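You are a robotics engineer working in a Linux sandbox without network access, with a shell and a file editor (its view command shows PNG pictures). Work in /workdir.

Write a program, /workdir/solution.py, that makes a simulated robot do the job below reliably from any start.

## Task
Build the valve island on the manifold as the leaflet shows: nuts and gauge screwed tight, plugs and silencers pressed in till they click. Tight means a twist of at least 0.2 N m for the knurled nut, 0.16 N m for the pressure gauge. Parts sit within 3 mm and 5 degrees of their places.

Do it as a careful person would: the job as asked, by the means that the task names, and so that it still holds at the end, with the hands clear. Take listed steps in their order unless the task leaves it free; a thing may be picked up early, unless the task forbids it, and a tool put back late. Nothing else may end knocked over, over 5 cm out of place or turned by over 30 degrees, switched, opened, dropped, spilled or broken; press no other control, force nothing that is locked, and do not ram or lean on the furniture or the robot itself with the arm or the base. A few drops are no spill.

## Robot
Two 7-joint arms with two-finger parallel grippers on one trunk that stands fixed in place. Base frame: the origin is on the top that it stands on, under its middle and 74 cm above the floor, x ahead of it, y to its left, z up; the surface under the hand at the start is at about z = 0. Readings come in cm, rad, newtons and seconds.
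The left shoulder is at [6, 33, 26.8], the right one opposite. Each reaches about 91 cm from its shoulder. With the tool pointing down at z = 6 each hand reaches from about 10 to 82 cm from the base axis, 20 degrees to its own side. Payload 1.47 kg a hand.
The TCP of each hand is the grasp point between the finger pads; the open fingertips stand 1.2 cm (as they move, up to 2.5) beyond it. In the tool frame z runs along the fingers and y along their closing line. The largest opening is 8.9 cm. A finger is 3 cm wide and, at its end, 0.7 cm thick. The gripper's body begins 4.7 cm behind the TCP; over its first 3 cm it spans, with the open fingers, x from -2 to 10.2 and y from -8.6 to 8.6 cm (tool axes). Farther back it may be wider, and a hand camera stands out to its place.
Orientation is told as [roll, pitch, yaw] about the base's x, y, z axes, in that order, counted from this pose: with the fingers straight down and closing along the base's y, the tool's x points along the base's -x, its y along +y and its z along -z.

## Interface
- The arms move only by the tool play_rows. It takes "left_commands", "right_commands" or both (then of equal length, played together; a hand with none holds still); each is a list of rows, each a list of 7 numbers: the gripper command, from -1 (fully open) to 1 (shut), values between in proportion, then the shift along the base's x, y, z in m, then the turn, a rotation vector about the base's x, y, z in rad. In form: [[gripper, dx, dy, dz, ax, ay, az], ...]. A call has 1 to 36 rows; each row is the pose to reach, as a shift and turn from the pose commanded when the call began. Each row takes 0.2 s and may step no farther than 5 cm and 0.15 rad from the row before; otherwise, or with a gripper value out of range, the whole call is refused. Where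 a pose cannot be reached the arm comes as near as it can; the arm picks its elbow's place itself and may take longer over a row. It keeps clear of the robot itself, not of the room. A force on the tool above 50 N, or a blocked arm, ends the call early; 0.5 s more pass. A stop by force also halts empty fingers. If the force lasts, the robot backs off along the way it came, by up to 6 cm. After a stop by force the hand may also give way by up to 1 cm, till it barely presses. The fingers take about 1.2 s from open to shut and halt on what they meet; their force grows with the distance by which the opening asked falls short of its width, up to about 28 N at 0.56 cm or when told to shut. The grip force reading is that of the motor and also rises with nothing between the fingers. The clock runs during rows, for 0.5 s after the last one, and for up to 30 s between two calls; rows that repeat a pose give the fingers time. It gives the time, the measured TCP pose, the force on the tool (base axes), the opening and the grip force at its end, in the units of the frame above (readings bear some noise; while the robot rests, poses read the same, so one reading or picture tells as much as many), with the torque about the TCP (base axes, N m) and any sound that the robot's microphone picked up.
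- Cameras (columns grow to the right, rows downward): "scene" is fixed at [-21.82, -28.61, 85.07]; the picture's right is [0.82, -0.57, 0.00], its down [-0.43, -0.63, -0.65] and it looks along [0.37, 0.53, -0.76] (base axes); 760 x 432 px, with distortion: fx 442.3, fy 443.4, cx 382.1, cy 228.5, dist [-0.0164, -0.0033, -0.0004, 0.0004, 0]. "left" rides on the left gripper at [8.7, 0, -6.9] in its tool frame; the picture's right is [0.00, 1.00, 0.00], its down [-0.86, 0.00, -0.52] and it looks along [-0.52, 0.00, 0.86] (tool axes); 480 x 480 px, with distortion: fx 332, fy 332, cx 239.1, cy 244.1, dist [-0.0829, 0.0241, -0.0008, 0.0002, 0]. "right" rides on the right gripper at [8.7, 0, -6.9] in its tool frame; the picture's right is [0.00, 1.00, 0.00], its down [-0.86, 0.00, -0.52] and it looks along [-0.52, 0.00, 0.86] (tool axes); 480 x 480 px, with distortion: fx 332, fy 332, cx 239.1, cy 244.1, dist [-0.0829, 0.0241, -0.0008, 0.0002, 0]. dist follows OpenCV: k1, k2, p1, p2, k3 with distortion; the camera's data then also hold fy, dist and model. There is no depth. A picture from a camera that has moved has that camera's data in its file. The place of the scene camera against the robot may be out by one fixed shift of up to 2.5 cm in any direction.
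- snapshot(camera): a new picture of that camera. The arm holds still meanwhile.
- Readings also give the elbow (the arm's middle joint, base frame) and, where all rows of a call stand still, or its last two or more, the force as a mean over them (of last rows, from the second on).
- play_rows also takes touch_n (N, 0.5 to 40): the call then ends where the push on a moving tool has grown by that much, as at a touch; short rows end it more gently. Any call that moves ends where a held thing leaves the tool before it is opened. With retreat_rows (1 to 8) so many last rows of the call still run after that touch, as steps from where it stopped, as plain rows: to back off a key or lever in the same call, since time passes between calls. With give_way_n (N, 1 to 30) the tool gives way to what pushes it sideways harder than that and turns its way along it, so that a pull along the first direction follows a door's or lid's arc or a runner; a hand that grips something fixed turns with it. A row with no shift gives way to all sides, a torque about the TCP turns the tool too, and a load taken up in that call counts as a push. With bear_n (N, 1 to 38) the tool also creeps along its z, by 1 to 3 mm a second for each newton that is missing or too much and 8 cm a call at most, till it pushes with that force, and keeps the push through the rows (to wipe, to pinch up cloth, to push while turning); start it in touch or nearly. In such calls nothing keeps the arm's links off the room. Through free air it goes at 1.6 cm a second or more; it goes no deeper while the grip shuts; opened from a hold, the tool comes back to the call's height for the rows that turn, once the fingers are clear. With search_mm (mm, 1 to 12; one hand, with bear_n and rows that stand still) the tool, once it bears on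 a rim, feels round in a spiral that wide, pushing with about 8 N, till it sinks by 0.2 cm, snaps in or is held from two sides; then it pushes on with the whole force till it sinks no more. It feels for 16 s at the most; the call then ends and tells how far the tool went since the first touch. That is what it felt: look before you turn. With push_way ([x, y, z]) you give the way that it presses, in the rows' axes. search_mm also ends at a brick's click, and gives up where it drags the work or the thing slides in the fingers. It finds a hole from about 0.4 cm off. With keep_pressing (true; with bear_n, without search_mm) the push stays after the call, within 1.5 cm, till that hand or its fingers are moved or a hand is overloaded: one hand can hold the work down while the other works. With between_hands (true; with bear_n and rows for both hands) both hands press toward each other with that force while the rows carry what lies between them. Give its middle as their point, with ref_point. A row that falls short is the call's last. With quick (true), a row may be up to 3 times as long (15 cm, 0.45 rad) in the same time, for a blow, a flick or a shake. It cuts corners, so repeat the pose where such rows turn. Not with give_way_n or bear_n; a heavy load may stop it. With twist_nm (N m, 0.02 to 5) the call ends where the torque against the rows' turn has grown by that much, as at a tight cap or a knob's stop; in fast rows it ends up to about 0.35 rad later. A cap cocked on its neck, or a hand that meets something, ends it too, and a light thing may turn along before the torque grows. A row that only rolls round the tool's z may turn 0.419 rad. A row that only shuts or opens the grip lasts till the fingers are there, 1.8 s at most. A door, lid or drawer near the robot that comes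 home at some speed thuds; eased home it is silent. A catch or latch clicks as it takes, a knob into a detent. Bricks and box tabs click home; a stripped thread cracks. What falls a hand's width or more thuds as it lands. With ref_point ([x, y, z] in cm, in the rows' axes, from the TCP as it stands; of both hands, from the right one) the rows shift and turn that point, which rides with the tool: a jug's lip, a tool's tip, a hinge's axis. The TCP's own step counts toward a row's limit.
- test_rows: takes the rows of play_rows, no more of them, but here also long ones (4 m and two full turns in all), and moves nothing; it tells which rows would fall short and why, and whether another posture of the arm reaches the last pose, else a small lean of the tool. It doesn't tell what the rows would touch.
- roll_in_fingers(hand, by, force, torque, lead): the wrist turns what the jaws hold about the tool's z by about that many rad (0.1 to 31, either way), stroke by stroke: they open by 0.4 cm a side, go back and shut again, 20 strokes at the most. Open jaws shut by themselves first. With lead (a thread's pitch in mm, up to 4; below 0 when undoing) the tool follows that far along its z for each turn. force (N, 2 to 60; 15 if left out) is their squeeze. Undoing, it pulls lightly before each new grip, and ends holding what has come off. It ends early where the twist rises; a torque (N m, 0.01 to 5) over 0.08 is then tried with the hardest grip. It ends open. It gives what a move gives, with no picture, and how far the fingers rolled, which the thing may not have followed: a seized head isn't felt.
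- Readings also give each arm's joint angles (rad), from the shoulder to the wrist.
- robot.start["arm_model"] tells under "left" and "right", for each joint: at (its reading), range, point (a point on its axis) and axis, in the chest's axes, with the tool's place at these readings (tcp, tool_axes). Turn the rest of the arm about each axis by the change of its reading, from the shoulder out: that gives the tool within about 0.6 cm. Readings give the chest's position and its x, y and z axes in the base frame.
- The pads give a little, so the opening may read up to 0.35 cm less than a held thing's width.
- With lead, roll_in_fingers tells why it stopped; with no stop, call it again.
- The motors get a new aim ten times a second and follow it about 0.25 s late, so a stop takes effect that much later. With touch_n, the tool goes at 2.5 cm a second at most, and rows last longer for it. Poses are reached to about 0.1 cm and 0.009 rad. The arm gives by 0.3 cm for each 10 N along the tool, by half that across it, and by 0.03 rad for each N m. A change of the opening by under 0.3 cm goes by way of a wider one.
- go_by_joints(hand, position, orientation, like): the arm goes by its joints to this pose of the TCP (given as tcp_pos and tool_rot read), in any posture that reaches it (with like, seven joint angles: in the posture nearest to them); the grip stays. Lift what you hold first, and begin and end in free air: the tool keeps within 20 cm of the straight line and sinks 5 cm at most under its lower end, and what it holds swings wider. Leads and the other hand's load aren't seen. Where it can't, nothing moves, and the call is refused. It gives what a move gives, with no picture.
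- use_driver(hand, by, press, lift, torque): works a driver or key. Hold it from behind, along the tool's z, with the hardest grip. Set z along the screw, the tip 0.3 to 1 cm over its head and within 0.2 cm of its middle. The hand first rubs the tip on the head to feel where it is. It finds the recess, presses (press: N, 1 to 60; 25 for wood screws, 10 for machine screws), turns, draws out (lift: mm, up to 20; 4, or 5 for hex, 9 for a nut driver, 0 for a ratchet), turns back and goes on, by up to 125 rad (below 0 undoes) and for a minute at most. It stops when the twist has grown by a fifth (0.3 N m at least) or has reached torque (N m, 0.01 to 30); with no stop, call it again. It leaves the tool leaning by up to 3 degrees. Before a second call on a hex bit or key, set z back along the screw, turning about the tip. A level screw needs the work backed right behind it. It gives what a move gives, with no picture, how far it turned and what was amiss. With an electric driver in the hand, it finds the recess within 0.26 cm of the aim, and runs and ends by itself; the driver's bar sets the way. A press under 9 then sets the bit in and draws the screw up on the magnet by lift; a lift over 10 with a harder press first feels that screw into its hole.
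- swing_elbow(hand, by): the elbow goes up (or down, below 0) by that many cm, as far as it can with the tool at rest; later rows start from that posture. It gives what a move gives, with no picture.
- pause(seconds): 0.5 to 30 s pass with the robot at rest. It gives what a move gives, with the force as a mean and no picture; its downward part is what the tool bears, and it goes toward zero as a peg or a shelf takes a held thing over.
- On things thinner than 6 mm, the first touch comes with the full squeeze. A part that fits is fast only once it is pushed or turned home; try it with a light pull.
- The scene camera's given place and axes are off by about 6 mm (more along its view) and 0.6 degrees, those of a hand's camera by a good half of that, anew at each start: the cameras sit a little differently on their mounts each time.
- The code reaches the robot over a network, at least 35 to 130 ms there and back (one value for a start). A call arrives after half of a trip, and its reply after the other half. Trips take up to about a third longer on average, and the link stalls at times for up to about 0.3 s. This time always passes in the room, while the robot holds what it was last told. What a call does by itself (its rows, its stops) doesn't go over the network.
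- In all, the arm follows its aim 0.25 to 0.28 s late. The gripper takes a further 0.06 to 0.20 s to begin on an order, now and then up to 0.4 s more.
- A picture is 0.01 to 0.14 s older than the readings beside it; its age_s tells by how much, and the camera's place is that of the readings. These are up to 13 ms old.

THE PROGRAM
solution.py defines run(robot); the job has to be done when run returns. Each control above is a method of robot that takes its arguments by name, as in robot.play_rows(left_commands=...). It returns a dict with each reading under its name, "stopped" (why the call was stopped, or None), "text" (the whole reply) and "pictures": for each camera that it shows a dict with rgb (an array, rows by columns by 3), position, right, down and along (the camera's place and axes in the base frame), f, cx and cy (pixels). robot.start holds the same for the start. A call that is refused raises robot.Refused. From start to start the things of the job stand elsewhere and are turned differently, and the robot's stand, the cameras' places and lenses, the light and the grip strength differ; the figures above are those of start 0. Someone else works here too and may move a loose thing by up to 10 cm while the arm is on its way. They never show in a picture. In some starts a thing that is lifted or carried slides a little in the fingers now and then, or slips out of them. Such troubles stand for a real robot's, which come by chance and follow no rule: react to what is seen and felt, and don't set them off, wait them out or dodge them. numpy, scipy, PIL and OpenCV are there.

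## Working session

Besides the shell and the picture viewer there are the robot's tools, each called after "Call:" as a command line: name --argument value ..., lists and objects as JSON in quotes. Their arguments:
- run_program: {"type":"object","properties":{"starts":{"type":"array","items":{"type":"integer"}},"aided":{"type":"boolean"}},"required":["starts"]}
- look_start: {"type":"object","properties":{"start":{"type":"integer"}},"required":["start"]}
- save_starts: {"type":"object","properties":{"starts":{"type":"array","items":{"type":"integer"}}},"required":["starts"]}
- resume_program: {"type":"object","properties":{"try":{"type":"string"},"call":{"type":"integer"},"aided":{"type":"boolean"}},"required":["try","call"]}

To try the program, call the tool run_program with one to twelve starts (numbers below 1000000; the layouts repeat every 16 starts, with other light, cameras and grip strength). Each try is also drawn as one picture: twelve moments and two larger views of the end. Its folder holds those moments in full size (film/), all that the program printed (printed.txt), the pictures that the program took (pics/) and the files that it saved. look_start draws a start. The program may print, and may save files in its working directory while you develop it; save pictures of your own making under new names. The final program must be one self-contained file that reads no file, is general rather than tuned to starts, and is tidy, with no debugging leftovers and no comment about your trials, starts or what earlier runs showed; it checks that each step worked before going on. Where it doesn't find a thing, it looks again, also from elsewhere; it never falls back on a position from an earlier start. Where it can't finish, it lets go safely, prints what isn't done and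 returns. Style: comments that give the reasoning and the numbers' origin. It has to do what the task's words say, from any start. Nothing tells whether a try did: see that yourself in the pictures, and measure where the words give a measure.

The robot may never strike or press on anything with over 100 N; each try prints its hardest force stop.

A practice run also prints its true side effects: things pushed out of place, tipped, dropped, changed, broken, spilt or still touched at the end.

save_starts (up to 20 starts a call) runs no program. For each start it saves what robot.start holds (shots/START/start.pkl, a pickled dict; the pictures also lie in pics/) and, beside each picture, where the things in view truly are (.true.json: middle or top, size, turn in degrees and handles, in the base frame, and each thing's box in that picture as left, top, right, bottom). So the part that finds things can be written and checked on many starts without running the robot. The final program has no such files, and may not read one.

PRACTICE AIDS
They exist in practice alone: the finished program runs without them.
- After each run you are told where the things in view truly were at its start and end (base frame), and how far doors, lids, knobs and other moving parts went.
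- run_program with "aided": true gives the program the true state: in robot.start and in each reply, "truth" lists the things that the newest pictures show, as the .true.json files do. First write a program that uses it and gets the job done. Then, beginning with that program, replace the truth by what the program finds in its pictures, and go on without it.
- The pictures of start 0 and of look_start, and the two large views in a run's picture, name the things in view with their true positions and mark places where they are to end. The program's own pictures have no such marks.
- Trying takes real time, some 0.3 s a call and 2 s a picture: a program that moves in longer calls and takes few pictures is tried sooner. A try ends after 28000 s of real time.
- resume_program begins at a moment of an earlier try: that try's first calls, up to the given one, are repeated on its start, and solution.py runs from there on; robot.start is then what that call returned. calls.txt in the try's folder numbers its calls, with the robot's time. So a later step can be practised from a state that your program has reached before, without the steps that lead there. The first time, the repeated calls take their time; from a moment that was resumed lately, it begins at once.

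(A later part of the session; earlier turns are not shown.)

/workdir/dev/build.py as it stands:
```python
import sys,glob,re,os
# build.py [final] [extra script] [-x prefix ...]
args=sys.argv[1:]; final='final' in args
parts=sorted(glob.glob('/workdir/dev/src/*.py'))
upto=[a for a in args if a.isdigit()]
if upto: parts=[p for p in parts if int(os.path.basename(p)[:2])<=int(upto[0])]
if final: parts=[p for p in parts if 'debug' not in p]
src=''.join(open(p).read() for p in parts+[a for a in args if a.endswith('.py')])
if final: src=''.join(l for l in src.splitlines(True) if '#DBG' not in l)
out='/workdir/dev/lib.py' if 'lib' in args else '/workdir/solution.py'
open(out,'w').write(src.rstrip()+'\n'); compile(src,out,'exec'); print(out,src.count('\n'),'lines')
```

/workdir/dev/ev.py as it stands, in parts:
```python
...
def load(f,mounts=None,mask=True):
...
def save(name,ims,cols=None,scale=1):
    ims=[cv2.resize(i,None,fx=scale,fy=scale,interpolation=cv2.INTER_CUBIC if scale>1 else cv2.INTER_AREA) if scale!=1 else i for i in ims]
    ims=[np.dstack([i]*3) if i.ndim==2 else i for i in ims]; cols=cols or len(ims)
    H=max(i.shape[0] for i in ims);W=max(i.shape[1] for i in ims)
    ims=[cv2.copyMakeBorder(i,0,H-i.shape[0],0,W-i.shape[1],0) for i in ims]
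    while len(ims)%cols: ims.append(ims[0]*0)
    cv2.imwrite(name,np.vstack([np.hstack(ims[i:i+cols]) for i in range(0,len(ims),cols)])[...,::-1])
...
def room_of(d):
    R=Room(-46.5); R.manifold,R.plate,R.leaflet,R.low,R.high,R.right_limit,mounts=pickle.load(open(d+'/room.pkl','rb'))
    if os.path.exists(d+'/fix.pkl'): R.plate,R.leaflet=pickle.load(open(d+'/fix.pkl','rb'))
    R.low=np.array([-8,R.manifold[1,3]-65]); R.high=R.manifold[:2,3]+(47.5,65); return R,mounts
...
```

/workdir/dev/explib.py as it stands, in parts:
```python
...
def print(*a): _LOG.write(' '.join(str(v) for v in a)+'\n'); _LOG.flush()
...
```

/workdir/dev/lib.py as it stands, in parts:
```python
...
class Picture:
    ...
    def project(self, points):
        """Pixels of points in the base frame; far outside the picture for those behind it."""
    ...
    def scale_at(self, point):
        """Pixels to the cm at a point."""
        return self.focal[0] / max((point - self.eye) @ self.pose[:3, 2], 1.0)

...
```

```bash
cd /workdir; cat dev/src/40_room.py dev/src/39_match.py
```

```text
# --------------------------------------------------------------------------------------
# What is known of the room
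# --------------------------------------------------------------------------------------
MAP_LOW, MAP_HIGH = np.array([-8, -110]), np.array([110, 110])  # the map has cells of 1 cm
SHARP = 10.0  # pixels to the cm that tell a part's ends apart and place it well enough to grasp


class Room:
    """The table, the fixed things on it and the parts, as the pictures have shown them."""

    def __init__(self, right_limit):
        self.bare = np.zeros(MAP_HIGH - MAP_LOW, bool)  # cells seen to be table
        self.low, self.high = np.array([0.0, -40.0]), np.array([62.0, 40.0])  # round the arms' feet
        self.right_limit = right_limit
        self.manifold = self.plate = self.leaflet = None
        self.parts = []

    def on_table(self, points, margin=0.0):
        points = points[..., :2]
        return ((points > self.low + margin) & (points < self.high - margin)).all(-1)

    def map_table(self, picture):
        """Widens the known table by what a picture shows of it."""
        pixels, _ = picture.level_view(MAP_LOW, MAP_HIGH, 0, 1)
        like = (np.abs(picture.colours) < (0.5, 0.06, 0.035)).all(-1).astype(np.uint8)
        cells = (sample(like, np.round(pixels)) > 0) & picture.shows(pixels)
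        self.bare |= ndimage.binary_opening(cells, np.ones((5, 5)))
        # The floor has the table's colour, so take the edge that several lines across agree on.
        for axis, lines in enumerate((self.bare.T, self.bare)):
            lines = lines[lines.sum(1) > 15]
            if len(lines):
                first, last = lines.argmax(1), lines.shape[1] - 1 - lines[:, ::-1].argmax(1)
                self.low[axis] = min(self.low[axis], MAP_LOW[axis] + np.percentile(first, 35))
                self.high[axis] = max(self.high[axis], MAP_LOW[axis] + np.percentile(last, 65))

    def solids(self, without=()):
        """What the arms have to keep clear of. Walls may stand at the far and the right edge."""
        solids = FIXED_BODY + [
            Solid.between((-99, -200, -9), (200, 200, 0), 0.12),
            Solid.between((self.high[0], -200, 0), (200, 200, 200), 1.0),
            Solid.between((-99, -200, 0), (200, min(self.right_limit, self.low[1]), 200), 0.0)]
        if self.leaflet is None:  # the tallest thing, 26 cm, may still be anywhere
            return solids + [Solid.between((20, -200, 0), (200, 200, 28), 0.0),
                             Solid.between((-99, -200, 0), (20, 200, 12), 0.0)]
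        # The leaflet's slanting card, its prop and its foot.
        solids += [Solid.between((0, -21.3, 0), (8, 21.3, 30.2), 0.7, self.leaflet @ CARD),
                   Solid.between((8, -21.3, 0), (19.3, 21.3, 14), 0.7, self.leaflet),
                   Solid.between((0, -21.3, 0), (19.3, 21.3, 0.2), 0.7, self.leaflet)]
        if self.plate is not None:  # its body, and its pins and screws for either way round
            pose = self.plate @ shift(PLATE_TOP * Z)
            solids += [Solid.between((-9.5, -10.5, -PLATE_TOP), (9.5, 10.5, 0), 0.12, pose)]
            solids += [Solid(pose @ shift(y * Y), (0.75, 0.25, 0.6), 0.12) for y in PIN_ROW]
            solids += [Solid(pose @ shift(y * Y), (3.4, 0.4, 0.4), 0.12) for y in (-9.7, 9.7)]
        if self.manifold is not None:  # its body, its feet, their screws and its studs
            pose = self.manifold
            solids += [Solid.between((-5.2, -18, 0), (5.2, 17.6, MANIFOLD_TOP), 0.12, pose),
                       Solid.between((-1.9, -20.4, 0), (1.9, 20, 0.6), 0.15, pose),
                       Solid.between((-0.45, -19.8, 0), (0.45, 19.4, 1.1), 0.15, pose)]
            solids += [Solid.between((STUD_X - 0.4, y - 0.4, 0), (STUD_X + 0.4, y + 0.4, STUD_TOP),
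                                     0.15, pose, cylinder=True) for y in STATIONS]
        return solids + [part.solid() for part in self.parts if part not in without]

    def expected(self, picture, parts=(), hidden=()):
        """The material that each pixel should show with these parts; unknown on hidden fixtures."""
        canvas = np.where(self.on_table(picture.ground(), 1.5), MATERIAL["table"], UNKNOWN)
        canvas = canvas.astype(np.uint8).repeat(4, 0).repeat(4, 1)
        for shape, pose in ((LEAFLET_SHAPE, self.leaflet), (PLATE_SHAPE, self.plate),
                            (MANIFOLD_SHAPE, self.manifold)):
            if pose is not None:
                values = [UNKNOWN] * len(shape.prisms) if shape in hidden else shape.materials
                shape.paint(canvas, pose, picture, values)
        for part in parts:  # with a rim of 3 pixels for its blur and the error of its pose
            cover = np.zeros_like(canvas)
            part.kind.shape.paint(cover, part.pose, picture, [1] * len(part.kind.shape.prisms))
            canvas[cv2.dilate(cover, np.ones((7, 7))) > 0] = UNKNOWN
        return canvas

    def evidence(self, picture, without=()):
        """Evidence for parts other than the known ones, or for those left out."""
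        parts = [part for part in self.parts if part not in without]
        return Evidence(picture, self.expected(picture, parts, (LEAFLET_SHAPE, MANIFOLD_SHAPE)))

    def levels(self, picture, pixel):
        """The heights on which something that shows at a pixel may lie."""
        if self.plate is None:
            return [0.0]
        point = apply(inverse(self.plate), picture.on_level(pixel, PLATE_TOP + 1.0))
        inside = -np.max(np.abs(point[:2]) - (9.5, 10.5))
        return [PLATE_TOP] * bool(inside > -1.5) + [0.0] * bool(inside < 2.0)

    def fits_in(self, part, without=None):
        """Whether a part would lie clear of the fixed things and the other parts."""
        inner = part.middle + 0.6 * (apply(part.pose, part.kind.shape.corners) - part.middle)
        inner[:, 2] = part.middle[2]
        return all((solid.distance(inner) + solid.gap).min() > 0 for solid in self.solids([without])
                   if solid.half[2] < 50)

    def observe(self, picture, afresh=()):
        """Brings the loose parts up to date with a picture: any of them may have been moved."""
        for part in [part for part in self.parts if not part.fitted]:
            pixel, density = picture.project(part.middle), picture.scale_at(part.middle)
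            if np.abs(pixel - picture.centre).max() > 240:
                continue
            evidence = self.evidence(picture, [part])
            _, mean, share = evidence.score(part.kind.shape, part.pose)
            doubtful = (share > 0.6 and mean < part.kind.contrast
                        and fit_edges(part.kind.shape, part.pose, [picture])[1] < 0.45)
            sharper = density * share ** 3 > 1.3 * part.sharpness
            if doubtful or share > 0.5 and (part in afresh or sharper):
                found = evidence.identify(pixel, self.levels(picture, pixel), expected=part)
                if found is not None and found.kind is part.kind and self.fits_in(found, part):
                    elsewhere = np.linalg.norm(found.middle - part.middle) > 0.4
                    if elsewhere or doubtful or found.sharpness > min(part.sharpness, SHARP):
                        part.pose, part.sharpness = found.pose, found.sharpness
                        part.quality = found.quality  #DBG
                elif doubtful or found is not None and found.sharpness > part.sharpness:
                    log('   gone', part.kind.name, part.middle, mean, share, found and found.kind.name)  #DBG
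                    self.parts.remove(part)

        # Whatever is then left unexplained may be a part that was not known to be there.
        tried, evidence = [], self.evidence(picture)
        while len(tried) < 30:
            pixel = next((pixel for pixel in evidence.surprises() if all(
                np.linalg.norm(pixel - other) * picture.pixel_size > 1.0 for other in tried)), None)
            if pixel is None:
                break
            tried.append(pixel)
            found = evidence.identify(pixel, self.levels(picture, pixel))
            if found is not None and self.fits_in(found):
                log('   new', found.kind.name, found.middle, log_pose(found.pose)[-22:], np.array(found.quality), found.sharpness)  #DBG
                self.parts.append(found)
                evidence = self.evidence(picture)

    def hunches(self, picture, kind):
        """Yields (score, part) for what may be a part of this kind, though it was not recognised:
        it may lean on something, or have been taken for a kind of which there are now too many."""
        counts = collections.Counter(part.kind for part in self.parts)
        surplus = [part for part in self.parts
                   if not part.fitted and counts[part.kind] > part.kind.count]
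        evidence = self.evidence(picture, surplus)
        for pixel in evidence.surprises()[:10]:
            for _, _, pose in evidence.guesses(pixel, self.levels(picture, pixel), [kind])[:1]:
                total, mean, share = evidence.score(kind.shape, pose)
                if mean > 1.2 * kind.contrast and share > 0.4:
                    yield total, Part(kind, pose)


# --------------------------------------------------------------------------------------
# Recognising things by their colours
# --------------------------------------------------------------------------------------
class Evidence:
    """By how much each material explains each pixel better than what is expected there."""

    def __init__(self, picture, expected):
        self.picture = picture
        self.known = known = (expected != UNKNOWN) & (picture.clear > 0)
        costs = picture.costs.astype(np.float32)
        present = np.take_along_axis(costs, np.where(known, expected, 0)[..., None], 2)
        # No pixel counts for more than 4 either way: glare and shade spoil some of them.
        present = np.minimum(present, costs.min(-1, keepdims=True) + 4)
        self.gains = np.maximum(present - costs, -4) * known[..., None]

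    def cut_out(self, point, radius, scale):
        """The gains round a point, scaled; and the pixel at that cut-out's corner."""
        half = math.ceil(radius * self.picture.scale_at(point) * scale)
        corner = self.picture.project(point) - half / scale
        size = round((2 * half + 1) / scale)
        left, top = np.clip(np.round(corner + 0.5 - 0.5 / scale), -size, 480).astype(int)
        window = np.zeros((size, size, len(MATERIALS)), np.float32)
        inside = self.gains[max(top, 0):max(top + size, 0), max(left, 0):max(left + size, 0)]
        window[max(-top, 0):, max(-left, 0):][:inside.shape[0], :inside.shape[1]] = inside
        layers = [cv2.resize(window[..., i:i + 4], (2 * half + 1,) * 2,
                             interpolation=cv2.INTER_AREA)
                  for i in range(0, len(MATERIALS), 4)]
        return np.dstack(layers), corner

    def score(self, shape, pose):
        """What a shape at a pose gains in all (times cm2) and per pixel, and the share in view."""
        picture = self.picture
        canvas = np.zeros_like(picture.clear)
        shape.paint(canvas, pose, picture, 1 + np.arange(len(shape.prisms)))
        rows, columns = np.nonzero((canvas > 0) & self.known)
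        prisms = canvas[rows, columns] - 1
        materials, lightness = shape.materials_at(pose), picture.colours[rows, columns, 0]
        gains, plain = (self.gains[rows, columns, which]
                        for which in (materials[prisms], materials[0]))
        for index in np.unique(prisms):
            inside, sense = prisms == index, STANDS_OUT.get(shape.prisms[index].material)
            if sense:
                wider = cv2.dilate(np.uint8(canvas == 1 + index), np.ones((7, 7)))
                near = wider[rows, columns] > inside
                step = sense * (lightness[inside] - np.median(lightness[near])) if near.any() else 0
                bonus = np.clip(20 * step - 2.5, -2.5, 2.5)  # nothing at half the step of 0.25
                gains[inside] = np.maximum(gains, plain)[inside] + bonus
        # Small marks tell one end from the other, so they count more once they show sharply.
        marks = (gains - plain) @ shape.marks[prisms]
        density = picture.scale_at(apply(pose, shape.middle))
        corners = picture.project(apply(pose, shape.corners)).astype(np.float32)
        whole = 0.85 * cv2.contourArea(cv2.convexHull(corners))  # the parts don't fill their hulls
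        return ((gains.sum() + np.clip(density / 4 - 1, 0, 3) * marks) / density ** 2,
                gains.sum() / max(len(rows), 1), min(len(rows) / max(whole, 1), 1.0))

    def match(self, shape, poses, pixel, reach):
        """Slides each of some poses on its level, within `reach` cm of where it shows at a pixel.

        Returns (gains summed over the pixels, pose) for the best place of each.
        """
        picture = self.picture
        middles = apply(poses, shape.middle)
        aims = np.array([picture.on_level(pixel, height) for height in middles[:, 2]])
        poses, density = shift(aims - middles) @ poses, picture.scale_at(aims[0])
        scale = min(1.0, 16 / (shape.radius * density))  # 32 pixels across tell enough
        gains, corner = self.cut_out(aims[0], 1.5 * shape.radius + reach, scale)
        size, steps = len(gains), math.ceil(reach * density * scale)
        slides = np.mgrid[-steps:steps + 1, -steps:steps + 1].reshape(2, -1).T
        jumps = (slides @ (size, 1)) * len(MATERIALS)
        found, materials = [], shape.materials_at(poses[0])
        for pose, aim in zip(poses, aims):
            canvas = np.full((size - 2 * steps,) * 2, UNKNOWN, np.uint8)
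            shape.paint(canvas, pose, picture, materials, corner + steps / scale, scale)
            rows, columns = np.nonzero(canvas != UNKNOWN)
            cells = (rows + steps) * size + columns + steps
            index = cells * len(MATERIALS) + canvas[rows, columns]
            scores = gains.ravel()[jumps[:, None] + index].sum(1)
            there = picture.on_level(pixel + slides[scores.argmax(), ::-1] / scale, aim[2])
            found.append((scores.max() / scale ** 2, shift(there - aim) @ pose))
        return found

    def guesses(self, pixel, levels, kinds):
        """Rough (score, kind, pose) of the parts that may show round a pixel, the best first."""
        there = self.picture.on_level(pixel, levels[0] + 1.5)
        density, found = self.picture.scale_at(there), []
        for kind in kinds:
            # Skip a kind whose own colours could not make a good match, or the best, here.
            shape = kind.shape
            scale = min(1.0, 8 / (shape.radius * density))
            gains, _ = self.cut_out(there, 1.3 * shape.radius, scale)
            gains = np.maximum(gains, 0) / (scale * density) ** 2
            bound = min(gains[..., shape.materials].max(-1).sum(),
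                        np.minimum(gains.sum((0, 1)), 4 * shape.areas).sum())
            best = max([0] + [guess[0] for guess in found]) / density ** 2
            if bound < max(0.6 * shape.radius ** 2, 0.7 * best):
                continue
            for level, poses in itertools.product(levels, kind.guesses):
                matches = self.match(shape, shift((0, 0, level)) @ poses, pixel,
                                     0.5 * shape.radius + 0.3)
                scores = np.array([score for score, _ in matches])
                peaks = np.flatnonzero((scores >= np.roll(scores, 1))
                                       & (scores >= np.roll(scores, -1)))
                # Parts are mostly upright, so those guesses go to the front.
                favour = 1.25 if poses is kind.guesses[0] else 1.0
                found += [(favour * scores[i], kind, matches[i][1])
                          for i in peaks[np.argsort(-scores[peaks])[:3]]]
        return sorted(found, key=rating, reverse=True)

    def aligned(self, shape, pose):
        """A guess turned in finer steps, if the shape's ends are too far out for edges to catch."""
        if not shape.long:
            return pose
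        middle = apply(pose, shape.middle)
        yaws = (-0.1, -0.05, 0, 0.05, 0.1)  # the guesses are 0.26 apart
        poses = np.array([turn_about(middle, yaw * Z) @ pose for yaw in yaws])
        return max(self.match(shape, poses, self.picture.project(middle), 0.6), key=rating)[1]

    def judge(self, kind, pose):
        """Fits a guess to the edges. Returns its merit, and the part if it is good enough.

        Merits count in pixels, so that near and far guesses compete fairly. Chance confirms about
        a fifth of any outline, and a part that is there mostly over half of its own.
        """
        picture, shape = self.picture, kind.shape
        density = picture.scale_at(apply(pose, shape.middle))
        reach = max(2.0, 0.3 * density)
        pose, support = fit_edges(shape, pose, [picture], reaches=(reach, 0.7 * reach, 2, 1.5, 1.5))
        total, mean, share = self.score(shape, pose)
        # Being upright settles the near ties of coarse pictures.
        merit = total + 2 * shape.edges(pose, picture)[2].sum() * (support - 0.22)
        merit *= density ** 2 + 12 * (tilt_of(pose) < 0.01)
        log('      guess', kind.name, log_pose(pose), 'total', total, 'mean', mean, 'share', share, 'sup', support, 'merit', merit) if _VERBOSE else None  #DBG
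        if share < 0.5 or support < 0.38 or mean * support < 0.6 * kind.contrast:
            return merit, None
        part = Part(kind, pose, density * share ** 3 * min(support / 0.6, 1) ** 2)
        part.quality = (mean, share, support)  #DBG
        return merit, part

    def identify(self, pixel, levels, expected=None):
        """The part that best explains what shows round a pixel, lying on one of these levels."""
        guesses = self.guesses(pixel, levels, KINDS)
        found = [self.judge(kind, self.aligned(kind.shape, pose))
                 for score, kind, pose in guesses[:12]
                 if score > 0.6 * kind.contrast * guesses[0][0]]
        if expected is not None:
            found.append(self.judge(expected.kind, expected.pose))
        part = max([(0.0, None)] + found, key=rating)[1]
        if part is not None and part.kind.shape.long:
            # Its shadow may draw a part along till the edges catch on the wrong lines, and then
            # its two ends look alike. So it is tried again a little farther on, either way round.
            for along, yaw in itertools.product((-0.3, 0.3), (0, math.pi)):
                pose = turn_about(part.middle, yaw * Z) @ part.pose
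                found.append(self.judge(part.kind, moved(pose, along * pose[:3, 0] * (1, 1, 0))))
            part = max(found, key=rating)[1]
        return part

    def surprises(self):
        """Pixels at the middles of the patches that the room does not explain, largest first.

        Streaks under 0.6 cm wide are the rims of known things; any part shows 2 cm2 or more.
        """
        pixel_size = self.picture.pixel_size
        odd = (self.gains[..., MATERIAL["metal"]:].max(-1) > 2.5).astype(np.uint8)
        width = max(3, int(0.6 / pixel_size) | 1)
        disc = cv2.getStructuringElement(cv2.MORPH_ELLIPSE, (width, width))
        patches = cv2.morphologyEx(odd, cv2.MORPH_OPEN, disc)
        _, _, stats, middles = cv2.connectedComponentsWithStats(patches)
        areas = stats[1:, cv2.CC_STAT_AREA] * pixel_size ** 2
        return [middles[1 + i] for i in np.argsort(-areas) if areas[i] > 1.1]


def find_fixture(shape, yaws, evidences):
    """The pose of a large thing on the table that the pictures together support best."""
    def total(pose):
        return sum(evidence.score(shape, pose)[0] for evidence in evidences)

    candidates = []
    for evidence in evidences:
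        likeness = cv2.blur(evidence.gains[..., shape.materials[-1]], (61, 61))
        pixel = np.array(np.unravel_index(likeness.argmax(), likeness.shape)[::-1], float)
        if likeness.max() > 0.5:
            for reach in (0.7 * shape.radius, 0.2 * shape.radius):
                pose = max(evidence.match(shape, turn(Z, yaws), pixel, reach), key=rating)[1]
                pixel = evidence.picture.project(apply(pose, shape.middle))
            candidates.append(pose)
    if not candidates:
        return None
    pose = max(candidates, key=total)
    best = total(pose)
    for step in (4, 2, 1, 1):  # the perspective shifts with the place, so climb in all pictures
        for change in itertools.chain(*[np.vstack([np.eye(3), -np.eye(3)]) * step] * 3):
            nearby = pose @ flat(change[0], change[1], 0, change[2] / shape.radius)
            if total(nearby) > best:
                pose, best = nearby, total(nearby)
    pictures = [evidence.picture for evidence in evidences]
    pose, support = fit_edges(shape, pose, pictures, reaches=(8, 5, 3, 2, 2))
    log('   fixture support', support, 'total', total(pose) / len(evidences), [np.array(e.score(shape, pose)[1:]) for e in evidences])  #DBG
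    return pose if support > 0.2 else None
```

```bash
cd /workdir; grep -nE "DROP|GAVEUP|TROUBLE|hunch|shove|SEAT |new |gone" runs/028_start15/log.txt | cut -c1-190 | awk -F: '{print $2 $3}' | sed -n '20,140p'
```

```text
  76.2 SEAT blue valve of station 1
 132.2 TROUBLE the plug is not between the fingers as it should be
 161.0 TROUBLE the plug is not between the fingers as it should be
 235.3 SEAT gold valve of station 2
 274.1 SEAT gold valve of station 3
 298.4    gone gold valve [43.95 31.05  1.7 ] -4.08 1.00 None
 298.4    new gold valve [42.81 21.45  1.7 ]  ] yaw -109.5 tilt 0.0 [3.91 1.   0.82] 12.28
 298.4 TROUBLE the fingers shut to 0.0 cm on the gold valve
 312.4 TROUBLE the gold valve has slipped out of the fingers
 319.0    new gold valve [39.52 19.65  1.28] 8] yaw -83.0 tilt 90.0 [3.51 1.   0.83] 11.24
 354.7 DROP gold valve from [12.62 50.07  9.14] at [12.38 59.79 13.02]
 356.3 TROUBLE the gold valve has slipped out of the fingers
 357.8    new gold valve [51.36 34.35  1.28] ] yaw -115.9 tilt 90.0 [3.71 1.   0.9 ] 12.97
 459.2 SEAT blue valve of station 4
 545.0 SEAT coil of station 1
 579.7 SEAT coil of station 2
 613.7 SEAT coil of station 3
 631.3 DROP coil from [-10.27  25.13  11.23] at [-7.33 15.49 17.26]
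 633.1 TROUBLE the coil has slipped out of the fingers
 634.3    new coil [17.05 -6.11  1.38] .  ] yaw 66.1 tilt 0.0 [3.55 1.   0.96] 11.77
 667.3 SEAT coil of station 4
 685.8 DROP coil from [21.14 27.31 11.34] at [18.21 13.79 15.49]
 687.4 TROUBLE the coil has slipped out of the fingers
 694.1    gone plug [41.96 -6.55  1.59] -3.79 1.00 coil
 694.1    new coil [46.81 -4.28  1.38] .  ] yaw 62.8 tilt 0.0 [3.59 1.   0.91] 12.07
 694.1    new plug [38.42 -1.23  1.78] .26] yaw 5.8 tilt 43.0 [2.86 1.   0.64] 11.72
 733.2 SEAT nut of station 1
 755.7 DROP nut from [  7.65 -27.91  13.41] at [ 11.05 -16.48  16.05]
 757.5 TROUBLE the nut has slipped out of the fingers
 763.1    new silencer [ 32.64 -33.7    2.23] 0.  ] yaw 0.2 tilt 0.0 [3.06 1.   0.6 ] 8.94
 772.2    gone silencer [ 32.64 -33.7    2.23] 0.92 1.00 None
 772.2    hunch nut [ 31.49 -33.92   0.8 ] 8.45 0 [ 32.48 -33.84   1.32]
 772.2    shove nut [ 32.48 -33.84   1.32] right cost 15.2 w0.0 3.0 at [ 36.23 -35.49   6.78] lean 60 open 0.0 q [ 0.61  0.09  0.    2.48 -0.8   1.41 -0.46] | 3.0 at [ 37.99 -37.26   6.7
 924.7 SEAT nut of station 2
 942.8 DROP nut from [ -1.79 -34.84  13.31] at [  6.13 -11.23  17.56]
 944.4 TROUBLE the nut has slipped out of the fingers
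 946.0    gone plug [ 33.87 -29.64   1.59] -3.39 1.00 None
 946.0    new plug [ 36.5  -24.88   1.1 ] 1] yaw -32.6 tilt 90.0 [2.27 1.   0.77] 12.01
 951.3    new plug [ 32.22 -33.33   1.78] 26] yaw 73.9 tilt 43.0 [1.89 1.   0.42] 4.18
 962.4    hunch nut [ 39.84 -31.91   0.8 ] 16.27 0 [ 39.86 -31.51   0.8 ]
 962.4    shove nut [ 39.86 -31.51   0.8 ] right cost 16.6 w0.0 3.5 at [ 35.65 -29.38   6.36] lean 60 open 0.0 q [ 0.75  0.2   0.    2.35 -0.68  1.48 -0.42] | 3.0 at [ 39.65 -29.39   6.3
 993.8    gone plug [ 32.07 -33.89   1.59] 0.74 0.99 None
1118.1 SEAT nut of station 3
1124.3    new plug [ 31.95 -33.39   1.59]   ] yaw -81.5 tilt 0.0 [1.9  0.78 0.51] 2.22
1129.1    gone plug [ 31.95 -33.39   1.59] 1.71 0.89 silencer
1129.1    new silencer [ 31.8  -34.72   2.23] .  ] yaw -0.0 tilt 0.0 [3.41 1.   0.58] 6.29
1134.4    gone silencer [ 31.8  -34.72   2.23] -0.42 1.00 plug
1134.4    new plug [ 32.36 -32.66   1.59] .  ] yaw 78.0 tilt 0.0 [2.33 1.   0.54] 5.29
1160.5    hunch nut [39.07 -1.14  1.22] 19.43 0 [39.51 -1.41  0.8 ]
1160.5    shove nut [39.51 -1.41  0.8 ] right cost 8.0 w0.0 2.0 at [45.55  9.9   3.33] lean 45 open 0.0 q [0.55 0.49 0.   1.91 1.05 0.93 0.98] | 2.0 at [44.01  6.21  3.33] lean 45 open 0
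1190.7 TROUBLE no loose nut is to be seen
1237.1    hunch nut [ 45.76 -58.68   1.32] 10.41 0 [ 45.89 -58.25   0.8 ]
1237.1    shove nut [ 45.89 -58.25   0.8 ] right cost 16.5 w0.0 2.0 at [ 58.17 -54.52   3.33] lean 45 open 0.0 q [-0.71  0.66  0.    1.61  0.77  1.27  0.86] | 2.0 at [ 55.86 -55.47   3.3
1263.2 TROUBLE no loose nut is to be seen
1301.5    hunch nut [ 36.86 -25.33   1.32] 18.74 0 [ 37.08 -24.93   0.8 ]
1301.5    shove nut [ 37.08 -24.93   0.8 ] right cost 10.0 w0.0 3.1 at [ 34.   -21.35   6.36] lean 60 open 0.0 q [ 0.75  0.46  0.    1.93 -0.37  1.73 -0.29] | 3.1 at [ 37.69 -22.89   6.3
1321.2 TROUBLE no loose nut is to be seen
1321.2 GAVEUP nut of station 3
1321.2 SEAT nut of station 4
1357.9    hunch nut [ 36.37 -24.64   1.22] 7.78 0 [ 36.84 -24.75   0.8 ]
1357.9    shove nut [ 36.84 -24.75   0.8 ] right cost 10.0 w0.0 3.1 at [ 33.77 -21.17   6.36] lean 60 open 0.0 q [ 0.76  0.46  0.    1.94 -0.36  1.73 -0.28] | 3.1 at [ 37.46 -22.71   6.3
1378.3 TROUBLE no loose nut is to be seen
1415.6    hunch nut [38.76 -1.24  1.22] 6.64 0 [39.5  -1.39  0.8 ]
1415.6    shove nut [39.5  -1.39  0.8 ] right cost 8.0 w0.0 2.0 at [45.55  9.92  3.33] lean 45 open 0.0 q [0.55 0.49 0.   1.91 1.05 0.93 0.98] | 2.0 at [44.01  6.23  3.33] lean 45 open 
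1442.1 TROUBLE no loose nut is to be seen
1478.5    hunch nut [ 46.01 -59.39   0.8 ] 6.31 0 [ 45.89 -58.17   0.8 ]
1478.5    shove nut [ 45.89 -58.17   0.8 ] right cost 16.5 w0.0 2.0 at [ 58.17 -54.45   3.33] lean 45 open 0.0 q [-0.71  0.66  0.    1.62  0.78  1.27  0.86] | 2.0 at [ 55.86 -55.4    3.
1506.0 TROUBLE no loose nut is to be seen
1506.0 GAVEUP nut of station 4
1506.0 SEAT plug of station 1
1538.3 SEAT plug of station 2
1560.8 DROP plug from [ 20.13 -37.41  11.97] at [14.9  -9.78 21.66]
1562.4 TROUBLE the plug has slipped out of the fingers
1563.8    new plug [ 38.21 -31.23   1.25] 28] yaw 11.4 tilt 36.1 [3.37 0.79 0.68] 5.56
1604.0 SEAT plug of station 3
1645.4 SEAT plug of station 4
1709.0 SEAT far silencer
1739.4 SEAT near silencer
1776.8 SEAT gauge
```

```bash
cd /workdir; cat dev/ev.py; cat dev/src/05_debug.py; cat dev/src/35_kinds.py
```

```text
# helpers for offline evaluation
import sys,glob,pickle,time,os; sys.path.insert(0,'/workdir/dev')
from lib import *
import lib
lib._LOG[0]=open('/tmp/ev_log.txt','w')
class Stub: pass
_cells={}
def cell_for(f):
    dd=os.path.dirname(f)
    if dd not in _cells:
        c=Stub(); c.robot=Stub(); c.robot.start=c.reply=pickle.load(open(dd+'/start.pkl','rb')); c.hands=[Hand(c,'left'),Hand(c,'right')]; _cells[dd]=c
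    return _cells[dd]
def load(f,mounts=None,mask=True):
    d=pickle.load(open(f,'rb')); p=dict(d['pic']); p['rgb']=cv2.imdecode(p['rgb'],1); h=d['cam']
    if h=='scene': P=Picture(p,camera_pose(p),np.eye(4))
    else:
        tool=tool_pose(d[h+'_tcp_pos'],*d[h+'_tool_rot'])
        P=Picture(p,tool,inverse(tool)@d['pose'] if mounts is None else mounts[h])
        if mask:
            c=cell_for(f); c.reply=d

            c.hands[h=='right'].hide_robot(P)
    P.d=d; P.hand=h; P.truth=d['truth']; P.f=f; return P
def save(name,ims,cols=None,scale=1):
    ims=[cv2.resize(i,None,fx=scale,fy=scale,interpolation=cv2.INTER_CUBIC if scale>1 else cv2.INTER_AREA) if scale!=1 else i for i in ims]
    ims=[np.dstack([i]*3) if i.ndim==2 else i for i in ims]; cols=cols or len(ims)
    H=max(i.shape[0] for i in ims);W=max(i.shape[1] for i in ims)
    ims=[cv2.copyMakeBorder(i,0,H-i.shape[0],0,W-i.shape[1],0) for i in ims]
    while len(ims)%cols: ims.append(ims[0]*0)
    cv2.imwrite(name,np.vstack([np.hstack(ims[i:i+cols]) for i in range(0,len(ims),cols)])[...,::-1])
def load_old(f):
    d=pickle.load(open(f,'rb')); h=d['cam']; tool=tool_pose(d[h+'_tcp_pos'],*d[h+'_tool_rot'])
    v=np.array({'left':[0.009,-0.054,-0.135,-0.003,0.005,-0.003],'right':[0.447,0.196,0.67,-0.005,-0.002,0.001]}[h])
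    m=frame((0,1,0),unit((-.856,0,-.517)),unit((-.517,0,.856)),(8.65,0,-6.93))@shift(v[:3])@turn_by(v[3:])
    P=Picture(d['pictures'][h],tool,m); P.d=d; P.hand=h; P.truth=d.get('truth'); P.f=f; return P
def overlay(P,shape,pose,size=300,span=None,colour=(255,0,255),gain=1.0,txt=None):
    mid=apply(pose,shape.middle); c=P.project(mid); half=span or 1.1*shape.radius*P.focal[0]/np.linalg.norm(mid-P.eye); s=size/2/half
    M=np.array([[s,0,size/2-s*c[0]],[0,s,size/2-s*c[1]]]); im=cv2.warpAffine(P.rgb,M,(size,size),flags=cv2.INTER_CUBIC)
    if gain!=1: im=(255*(im/255.)**(1/gain)).astype(np.uint8)
    pts=shape.edges(pose,P)[0]
    if len(pts):
        for q in P.project(pts)@M[:,:2].T+M[:,2]: cv2.circle(im,tuple(np.round(q*8).astype(int)),5,colour,-1,cv2.LINE_AA,3)
    if txt: cv2.putText(im,txt,(2,12),0,0.42,(255,255,0),1)
    return im
def kind_of(t):
    for k in KINDS:
        w=k.name.split()
        if all(x in t['name'] for x in w): return k
def compare(parts,truth):
    out=[]; used=set()
    for t in truth:
        k=kind_of(t)
        if k is None: continue
        near=sorted(parts,key=lambda p:np.linalg.norm(p.middle[:2]-t['centre'][:2]))[:1]
        if not near or np.linalg.norm(near[0].middle[:2]-t['centre'][:2])>2: out.append('MISS %s %s'%(k.name,t['centre'])); continue
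        p=near[0]; used.add(id(p)); e=p.middle-t['centre']; dy=math.degrees(wrap(yaw_of(p.pose)-math.radians(t['yaw']+90)))
        bad=p.kind is not k or abs(math.degrees(tilt_of(p.pose))-t['tilt'])>10 or (not k.round and t['tilt']<2 and abs(dy)>10) or np.abs(e).max()>0.6
        if bad: out.append('BAD %s as %s e%s dyaw %.0f tilt %.0f/%d'%(k.name,p.kind.name,e,dy,math.degrees(tilt_of(p.pose)),t['tilt']))
    return out+['extra %s %s t%.0f'%(p.kind.name,p.middle,math.degrees(tilt_of(p.pose))) for p in parts if id(p) not in used]
def all_truth(Ps):
    out=[]
    for P in Ps:
        for t in P.truth:
            if not any(u['name']==t['name'] and np.linalg.norm(np.subtract(u['centre'],t['centre']))<0.5 for u in out): out.append(t)
    return out
DIRS=sorted(glob.glob('/workdir/runs/01[67]_start*'))
def room_of(d):
    R=Room(-46.5); R.manifold,R.plate,R.leaflet,R.low,R.high,R.right_limit,mounts=pickle.load(open(d+'/room.pkl','rb'))
    if os.path.exists(d+'/fix.pkl'): R.plate,R.leaflet=pickle.load(open(d+'/fix.pkl','rb'))
    R.low=np.array([-8,R.manifold[1,3]-65]); R.high=R.manifold[:2,3]+(47.5,65); return R,mounts
def pics_of(d,pat='p*.pkl'):
    R,mounts=room_of(d); last={}; out=[]
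    for f in sorted(glob.glob(d+'/p[0-9]*.pkl')):
        import fnmatch
        want=any(fnmatch.fnmatch(os.path.basename(f),p) for p in pat.split(','))
        if not want and (len(last)==2 or 'over' not in f): continue
        P=load(f,mounts); last[P.hand]=P.balance(R.expected(P),last.get(P.hand))
        if want: out.append(P)
    return R,out
def aim_of(P,d=18): return apply(P.pose,(0,0,d))
def true_pose(t):
    k=kind_of(t); T=flat(0,0,0,math.radians(t['yaw']+90)); m=apply(T,k.shape.middle); lvl=2.0 if t['centre'][2]-k.shape.middle[2]>1 else 0.0
    return k,shift((t['centre'][0]-m[0],t['centre'][1]-m[1],lvl))@T
import pickle, time, os, traceback
np.set_printoptions(precision=2, suppress=True, linewidth=200)
_LOG = [None]; _N = [0]; _T = [0.0]; _VERBOSE = False
def log(*a):
    if _LOG[0] is None: _LOG[0] = open('log.txt', 'w')
    _LOG[0].write('%6.1f ' % _T[0] + ' '.join(('%.2f' % v) if isinstance(v, (float, np.floating)) else str(v) for v in a) + '\n'); _LOG[0].flush()
def log_reply(hand, what):
    L = hand.cell.reply; h = hand.name; _T[0] = L['time']
    extra = [l for l in L['text'].split('\n') if not l.startswith(('time', 'left_', 'right_', 'chest', 'left joints', 'right joints', 'head pan', 'stopped', 'truth'))]
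    log('    ', h[0], what, L[h + '_tcp_pos'], 'err', hand.pose[:3, 3] - hand.aim[:3, 3], 'F', L[h + '_ft_force'], 'Tz', L[h + '_torque'][2], 'op', L[h + '_opening'], L[h + '_grip_force'], 'q3,7', L[h + '_joint angles'][2], L[h + '_joint angles'][6], (L['stopped'] or '')[:110], str(extra)[:300] if extra else '')
def log_picture(cell, name, reply, picture):
    names = {'sweep': 'over', 'survey': 'cal', 'look_at': 'look', 'fetch': 'hover', 'take': 'grip', 'follow_slip': 'hold', 'finish': 'seated'}
    why = next((names[f.name] for f in traceback.extract_stack()[::-1] if f.name in names), 'other')
    d = {k: v for k, v in cell.reply.items() if k not in ('text', 'pictures', 'arm_model')}
    p = dict(reply['pictures'][name]); p['rgb'] = cv2.imencode('.png', p['rgb'])[1]
    d.update(truth=reply.get('truth'), pic=p, cam=name, why=why, pose=picture.pose, hold=[(h.held and KINDS.index(h.held.kind), h.hold) for h in cell.hands])
    pickle.dump(d, open('p%03d_%s.pkl' % (_N[0], why.replace(' ', '_')), 'wb')); log('   picture', _N[0], name, why); picture.number = _N[0]; picture.truth = reply.get('truth'); _N[0] += 1
def log_pose(T):
    return '%s yaw %.1f tilt %.1f' % (T[:3, 3], math.degrees(yaw_of(T)), math.degrees(tilt_of(T)))


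def log_truth(part, picture, pose=None):
    pose = part.pose if pose is None else pose
    mid = apply(pose, part.kind.shape.middle)
    near = [t for t in getattr(picture, 'truth', None) or [] if all(w in t['name'] for w in part.kind.name.split())]
    if not near: return ''
    t = min(near, key=lambda t: np.linalg.norm(mid - t['centre']))
    return 'TRUTH off %s dyaw %.1f tilt %.1f/%s' % (mid - t['centre'], math.degrees(wrap(yaw_of(pose) - math.radians(t['yaw'] + 90))), math.degrees(tilt_of(pose)), t['tilt'])
def log_plan(plan):
    if plan.hand is None: return 'no plan'
    return '%s cost %.1f w%.1f ' % (plan.hand.name, plan.cost, plan.faces.width) + ' | '.join('%.1f at %s lean %.0f open %.1f q %s' % (a.cost, a.way[0][:3, 3], math.degrees(lean_of(a.way[0])), a.opening, a.joints) for a in plan.accesses)
# --------------------------------------------------------------------------------------
# The parts
# --------------------------------------------------------------------------------------
def leaning(angle):
    """Which way is down, in its own frame, for a part that has tipped toward its x."""
    return math.sin(angle) * X - math.cos(angle) * Z


class Kind:
    """A kind of part: its looks, and the ways in which it can lie (upright first, then on end)."""

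    def __init__(self, name, shape, count, downs, round_=False, contrast=1.0):
        self.name, self.shape, self.count, self.round = name, shape, count, round_
        self.contrast = contrast  # how well its colours stand out, as against the other kinds'
        self.rests = [self.lying(down) for down in [-Z] + downs]
        self.stages = self.rests[:2]  # how it is set down on its way to being upright
        self.guesses = [turn(Z, self.yaws(rest, 24)) @ rest for rest in self.rests]
        low, size = shape.corners.min(0), np.ptp(shape.corners, axis=0)
        counts = np.ceil(size / 1.8).astype(int)
        centres = low + (np.indices(counts).reshape(3, -1).T + 0.5) * size / counts
        self.balls = np.insert(centres, 3, 0.4 * np.linalg.norm(size / counts), axis=1)

    def lying(self, down):
        """Its pose on the table with this direction of its own pointing down."""
        pose = turn_by(Rotation.align_vectors([-Z], [down])[0].as_rotvec())
        return shift((0, 0, -apply(pose, self.shape.corners)[:, 2].min())) @ pose

    def yaws(self, pose, count):
        """Turns about the vertical that make a difference to a part that lies like this."""
        on_axis = self.round and abs(pose[2, 2]) > 0.99
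        return [0.0] if on_axis else np.arange(count) * math.tau / count

    def solid(self, pose, gap):
        corners = self.shape.corners
        return Solid.between(corners.min(0), corners.max(0), gap, pose, cylinder=self.round)


# The slanting ways of lying follow from the shapes: a part rests on two of its edges. An
# upside-down valve rests on its pin, and on its front edge or on one of its long edges.
VALVE_DOWNS = [X, Y, -Y, leaning(-3.03), unit((0, 0.43, 1)), unit((0, -0.43, 1))]
BLUE_VALVE, GOLD_VALVE = (Kind(f"{colour} valve", valve_shape(colour), 2, VALVE_DOWNS)
                          for colour in ("blue", "gold"))
COIL = Kind("coil", COIL_SHAPE, 4, [X, Y, -Y, -X, Z])
GAUGE = Kind("gauge", GAUGE_SHAPE, 1, [X, Z, leaning(0.92)], round_=True)
PLUG = Kind("plug", PLUG_SHAPE, 4, [X, Y, -Y, Z, -X, leaning(-0.63), leaning(0.75)])
SILENCER = Kind("silencer", SILENCER_SHAPE, 2, [X], round_=True)
NUT = Kind("nut", NUT_SHAPE, 4, [X, Z, leaning(1.0)], round_=True, contrast=0.3)
# So near the table the hand can't give an upside-down nut a whole quarter turn. It is let go
# 15 degrees short of that, which is well past its tipping point at 61 degrees.
NUT.stages[1] = NUT.lying(leaning(1.83))
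KINDS = (BLUE_VALVE, GOLD_VALVE, COIL, GAUGE, PLUG, SILENCER, NUT)


class Part:
    """A part where it was last seen or left."""

    def __init__(self, kind, pose, sharpness=0.0):
        self.kind, self.pose = kind, pose
        self.sharpness = sharpness  # pixels to the cm of the picture that the pose comes from
        self.fitted = False
        self.moves = 0  # how often it has been set down elsewhere
        self.in_the_way = False  # whether it has to be moved before the building goes on

    @property
    def middle(self):
        return apply(self.pose, self.kind.shape.middle)

    def solid(self):
        """A pose is good to about three pixels."""
        gap = 0.15 if self.fitted else min(3 / max(self.sharpness, 1), 0.6)
        return self.kind.solid(self.pose, gap)
```

```bash
cd /workdir; export OMP_NUM_THREADS=1 OPENBLAS_NUM_THREADS=1; python dev/build.py lib; grep -E "picture" runs/028_start15/log.txt | awk '$1>755 && $1<1165' | tr '\n' ';' | cut -c1-1500; cat > /tmp/v1.py <<'E'
import sys; sys.path.insert(0,'/workdir/dev')
from ev import *
d=sys.argv[1]; nums=[int(x) for x in sys.argv[2].split(',')]; pt=np.array(eval(sys.argv[3]),float); span=float(sys.argv[4]) if len(sys.argv)>4 else 8
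R,m=room_of(d); ims=[]
for n in nums:
    f=glob.glob(d+'/p%03d_*.pkl'%n)[0]; P=load(f,m,mask=False)
    c=P.project(pt); half=span*P.scale_at(pt); s=200/half
    M=np.array([[s,0,200-s*c[0]],[0,s,200-s*c[1]]]); im=cv2.warpAffine(P.rgb,M,(400,400),flags=cv2.INTER_CUBIC)
    cv2.putText(im,'%d t%.0f'%(n,P.d['time']),(2,14),0,0.5,(255,255,0),1); ims.append(im)
    print(n,[(t['name'],t['centre'],t['tilt']) for t in P.truth if np.linalg.norm(np.array(t['centre'])-pt)<span])
save('/tmp/v1.png',ims,min(len(ims),3))
E
```

```text
/workdir/dev/lib.py 2954 lines
 758.8    picture 74 right look; 763.1    picture 75 right look; 768.8    picture 76 right look; 772.2    picture 77 right look; 794.8    picture 78 right look; 800.4    picture 79 right hover; 809.2    picture 80 right grip; 814.0    picture 81 right hold; 924.7    picture 82 right seated; 928.4    picture 83 right hover; 937.1    picture 84 right grip; 946.0    picture 85 right look; 951.3    picture 86 right look; 957.2    picture 87 right look; 962.4    picture 88 right look; 989.6    picture 89 right look; 993.8    picture 90 right hover;1003.0    picture 91 right grip;1007.7    picture 92 right hold;1118.1    picture 93 right seated;1120.1    picture 94 right over;1124.3    picture 95 right over;1129.1    picture 96 right over;1134.4    picture 97 right over;1141.7    picture 98 left over;1145.1    picture 99 left over;1148.4    picture 100 left over;1153.0    picture 101 left over;1160.5    picture 102 right look;
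```

```bash
cd /workdir; export OMP_NUM_THREADS=1 OPENBLAS_NUM_THREADS=1; python /tmp/v1.py runs/028_start15 74,77,78,85,88,89 '(33,-32,1.5)' 10
```

```text
74 [('black coil', [26.2, -29.4, 7.2], 0), ('blue lift valve', [25.8, -29.4, 4.6], 0), ('knurled nut', [32.7, -33.8, 1.2], 90), ('grey plug', [33.9, -29.6, 1.6], 0), ('grey plug', [40.4, -32.2, 1.6], 0)]
77 [('black coil', [26.2, -29.4, 7.2], 0), ('blue lift valve', [25.8, -29.4, 4.6], 0), ('knurled nut', [32.7, -33.8, 1.2], 90), ('grey plug', [33.9, -29.6, 1.6], 0), ('grey plug', [40.4, -32.2, 1.6], 0)]
78 [('black coil', [26.2, -29.4, 7.2], 0), ('blue lift valve', [25.8, -29.4, 4.6], 0), ('knurled nut', [32.7, -33.8, 1.2], 90), ('grey plug', [33.9, -29.6, 1.6], 0), ('grey plug', [40.4, -32.2, 1.6], 0)]
85 [('black coil', [26.2, -29.4, 7.2], 0), ('blue lift valve', [25.8, -29.4, 4.6], 0), ('knurled nut', [32.4, -34.3, 1.2], 90), ('grey plug', [36.5, -24.9, 1.1], 90), ('grey plug', [40.4, -32.2, 1.6], 0), ('knurled nut', [33.2, -31.6, 1.1], 58)]
88 [('black coil', [26.2, -29.4, 7.2], 0), ('blue lift valve', [25.8, -29.4, 4.6], 0), ('knurled nut', [32.4, -34.3, 1.2], 90), ('grey plug', [36.5, -24.9, 1.1], 90), ('grey plug', [40.4, -32.2, 1.6], 0), ('knurled nut', [33.2, -31.6, 1.1], 58)]
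89 [('black coil', [26.2, -29.4, 7.2], 0), ('blue lift valve', [25.8, -29.4, 4.6], 0), ('knurled nut', [32.4, -34.3, 1.2], 90), ('grey plug', [36.5, -24.9, 1.1], 90), ('grey plug', [40.4, -32.2, 1.6], 0), ('knurled nut', [33.2, -31.6, 1.1], 58)]
```

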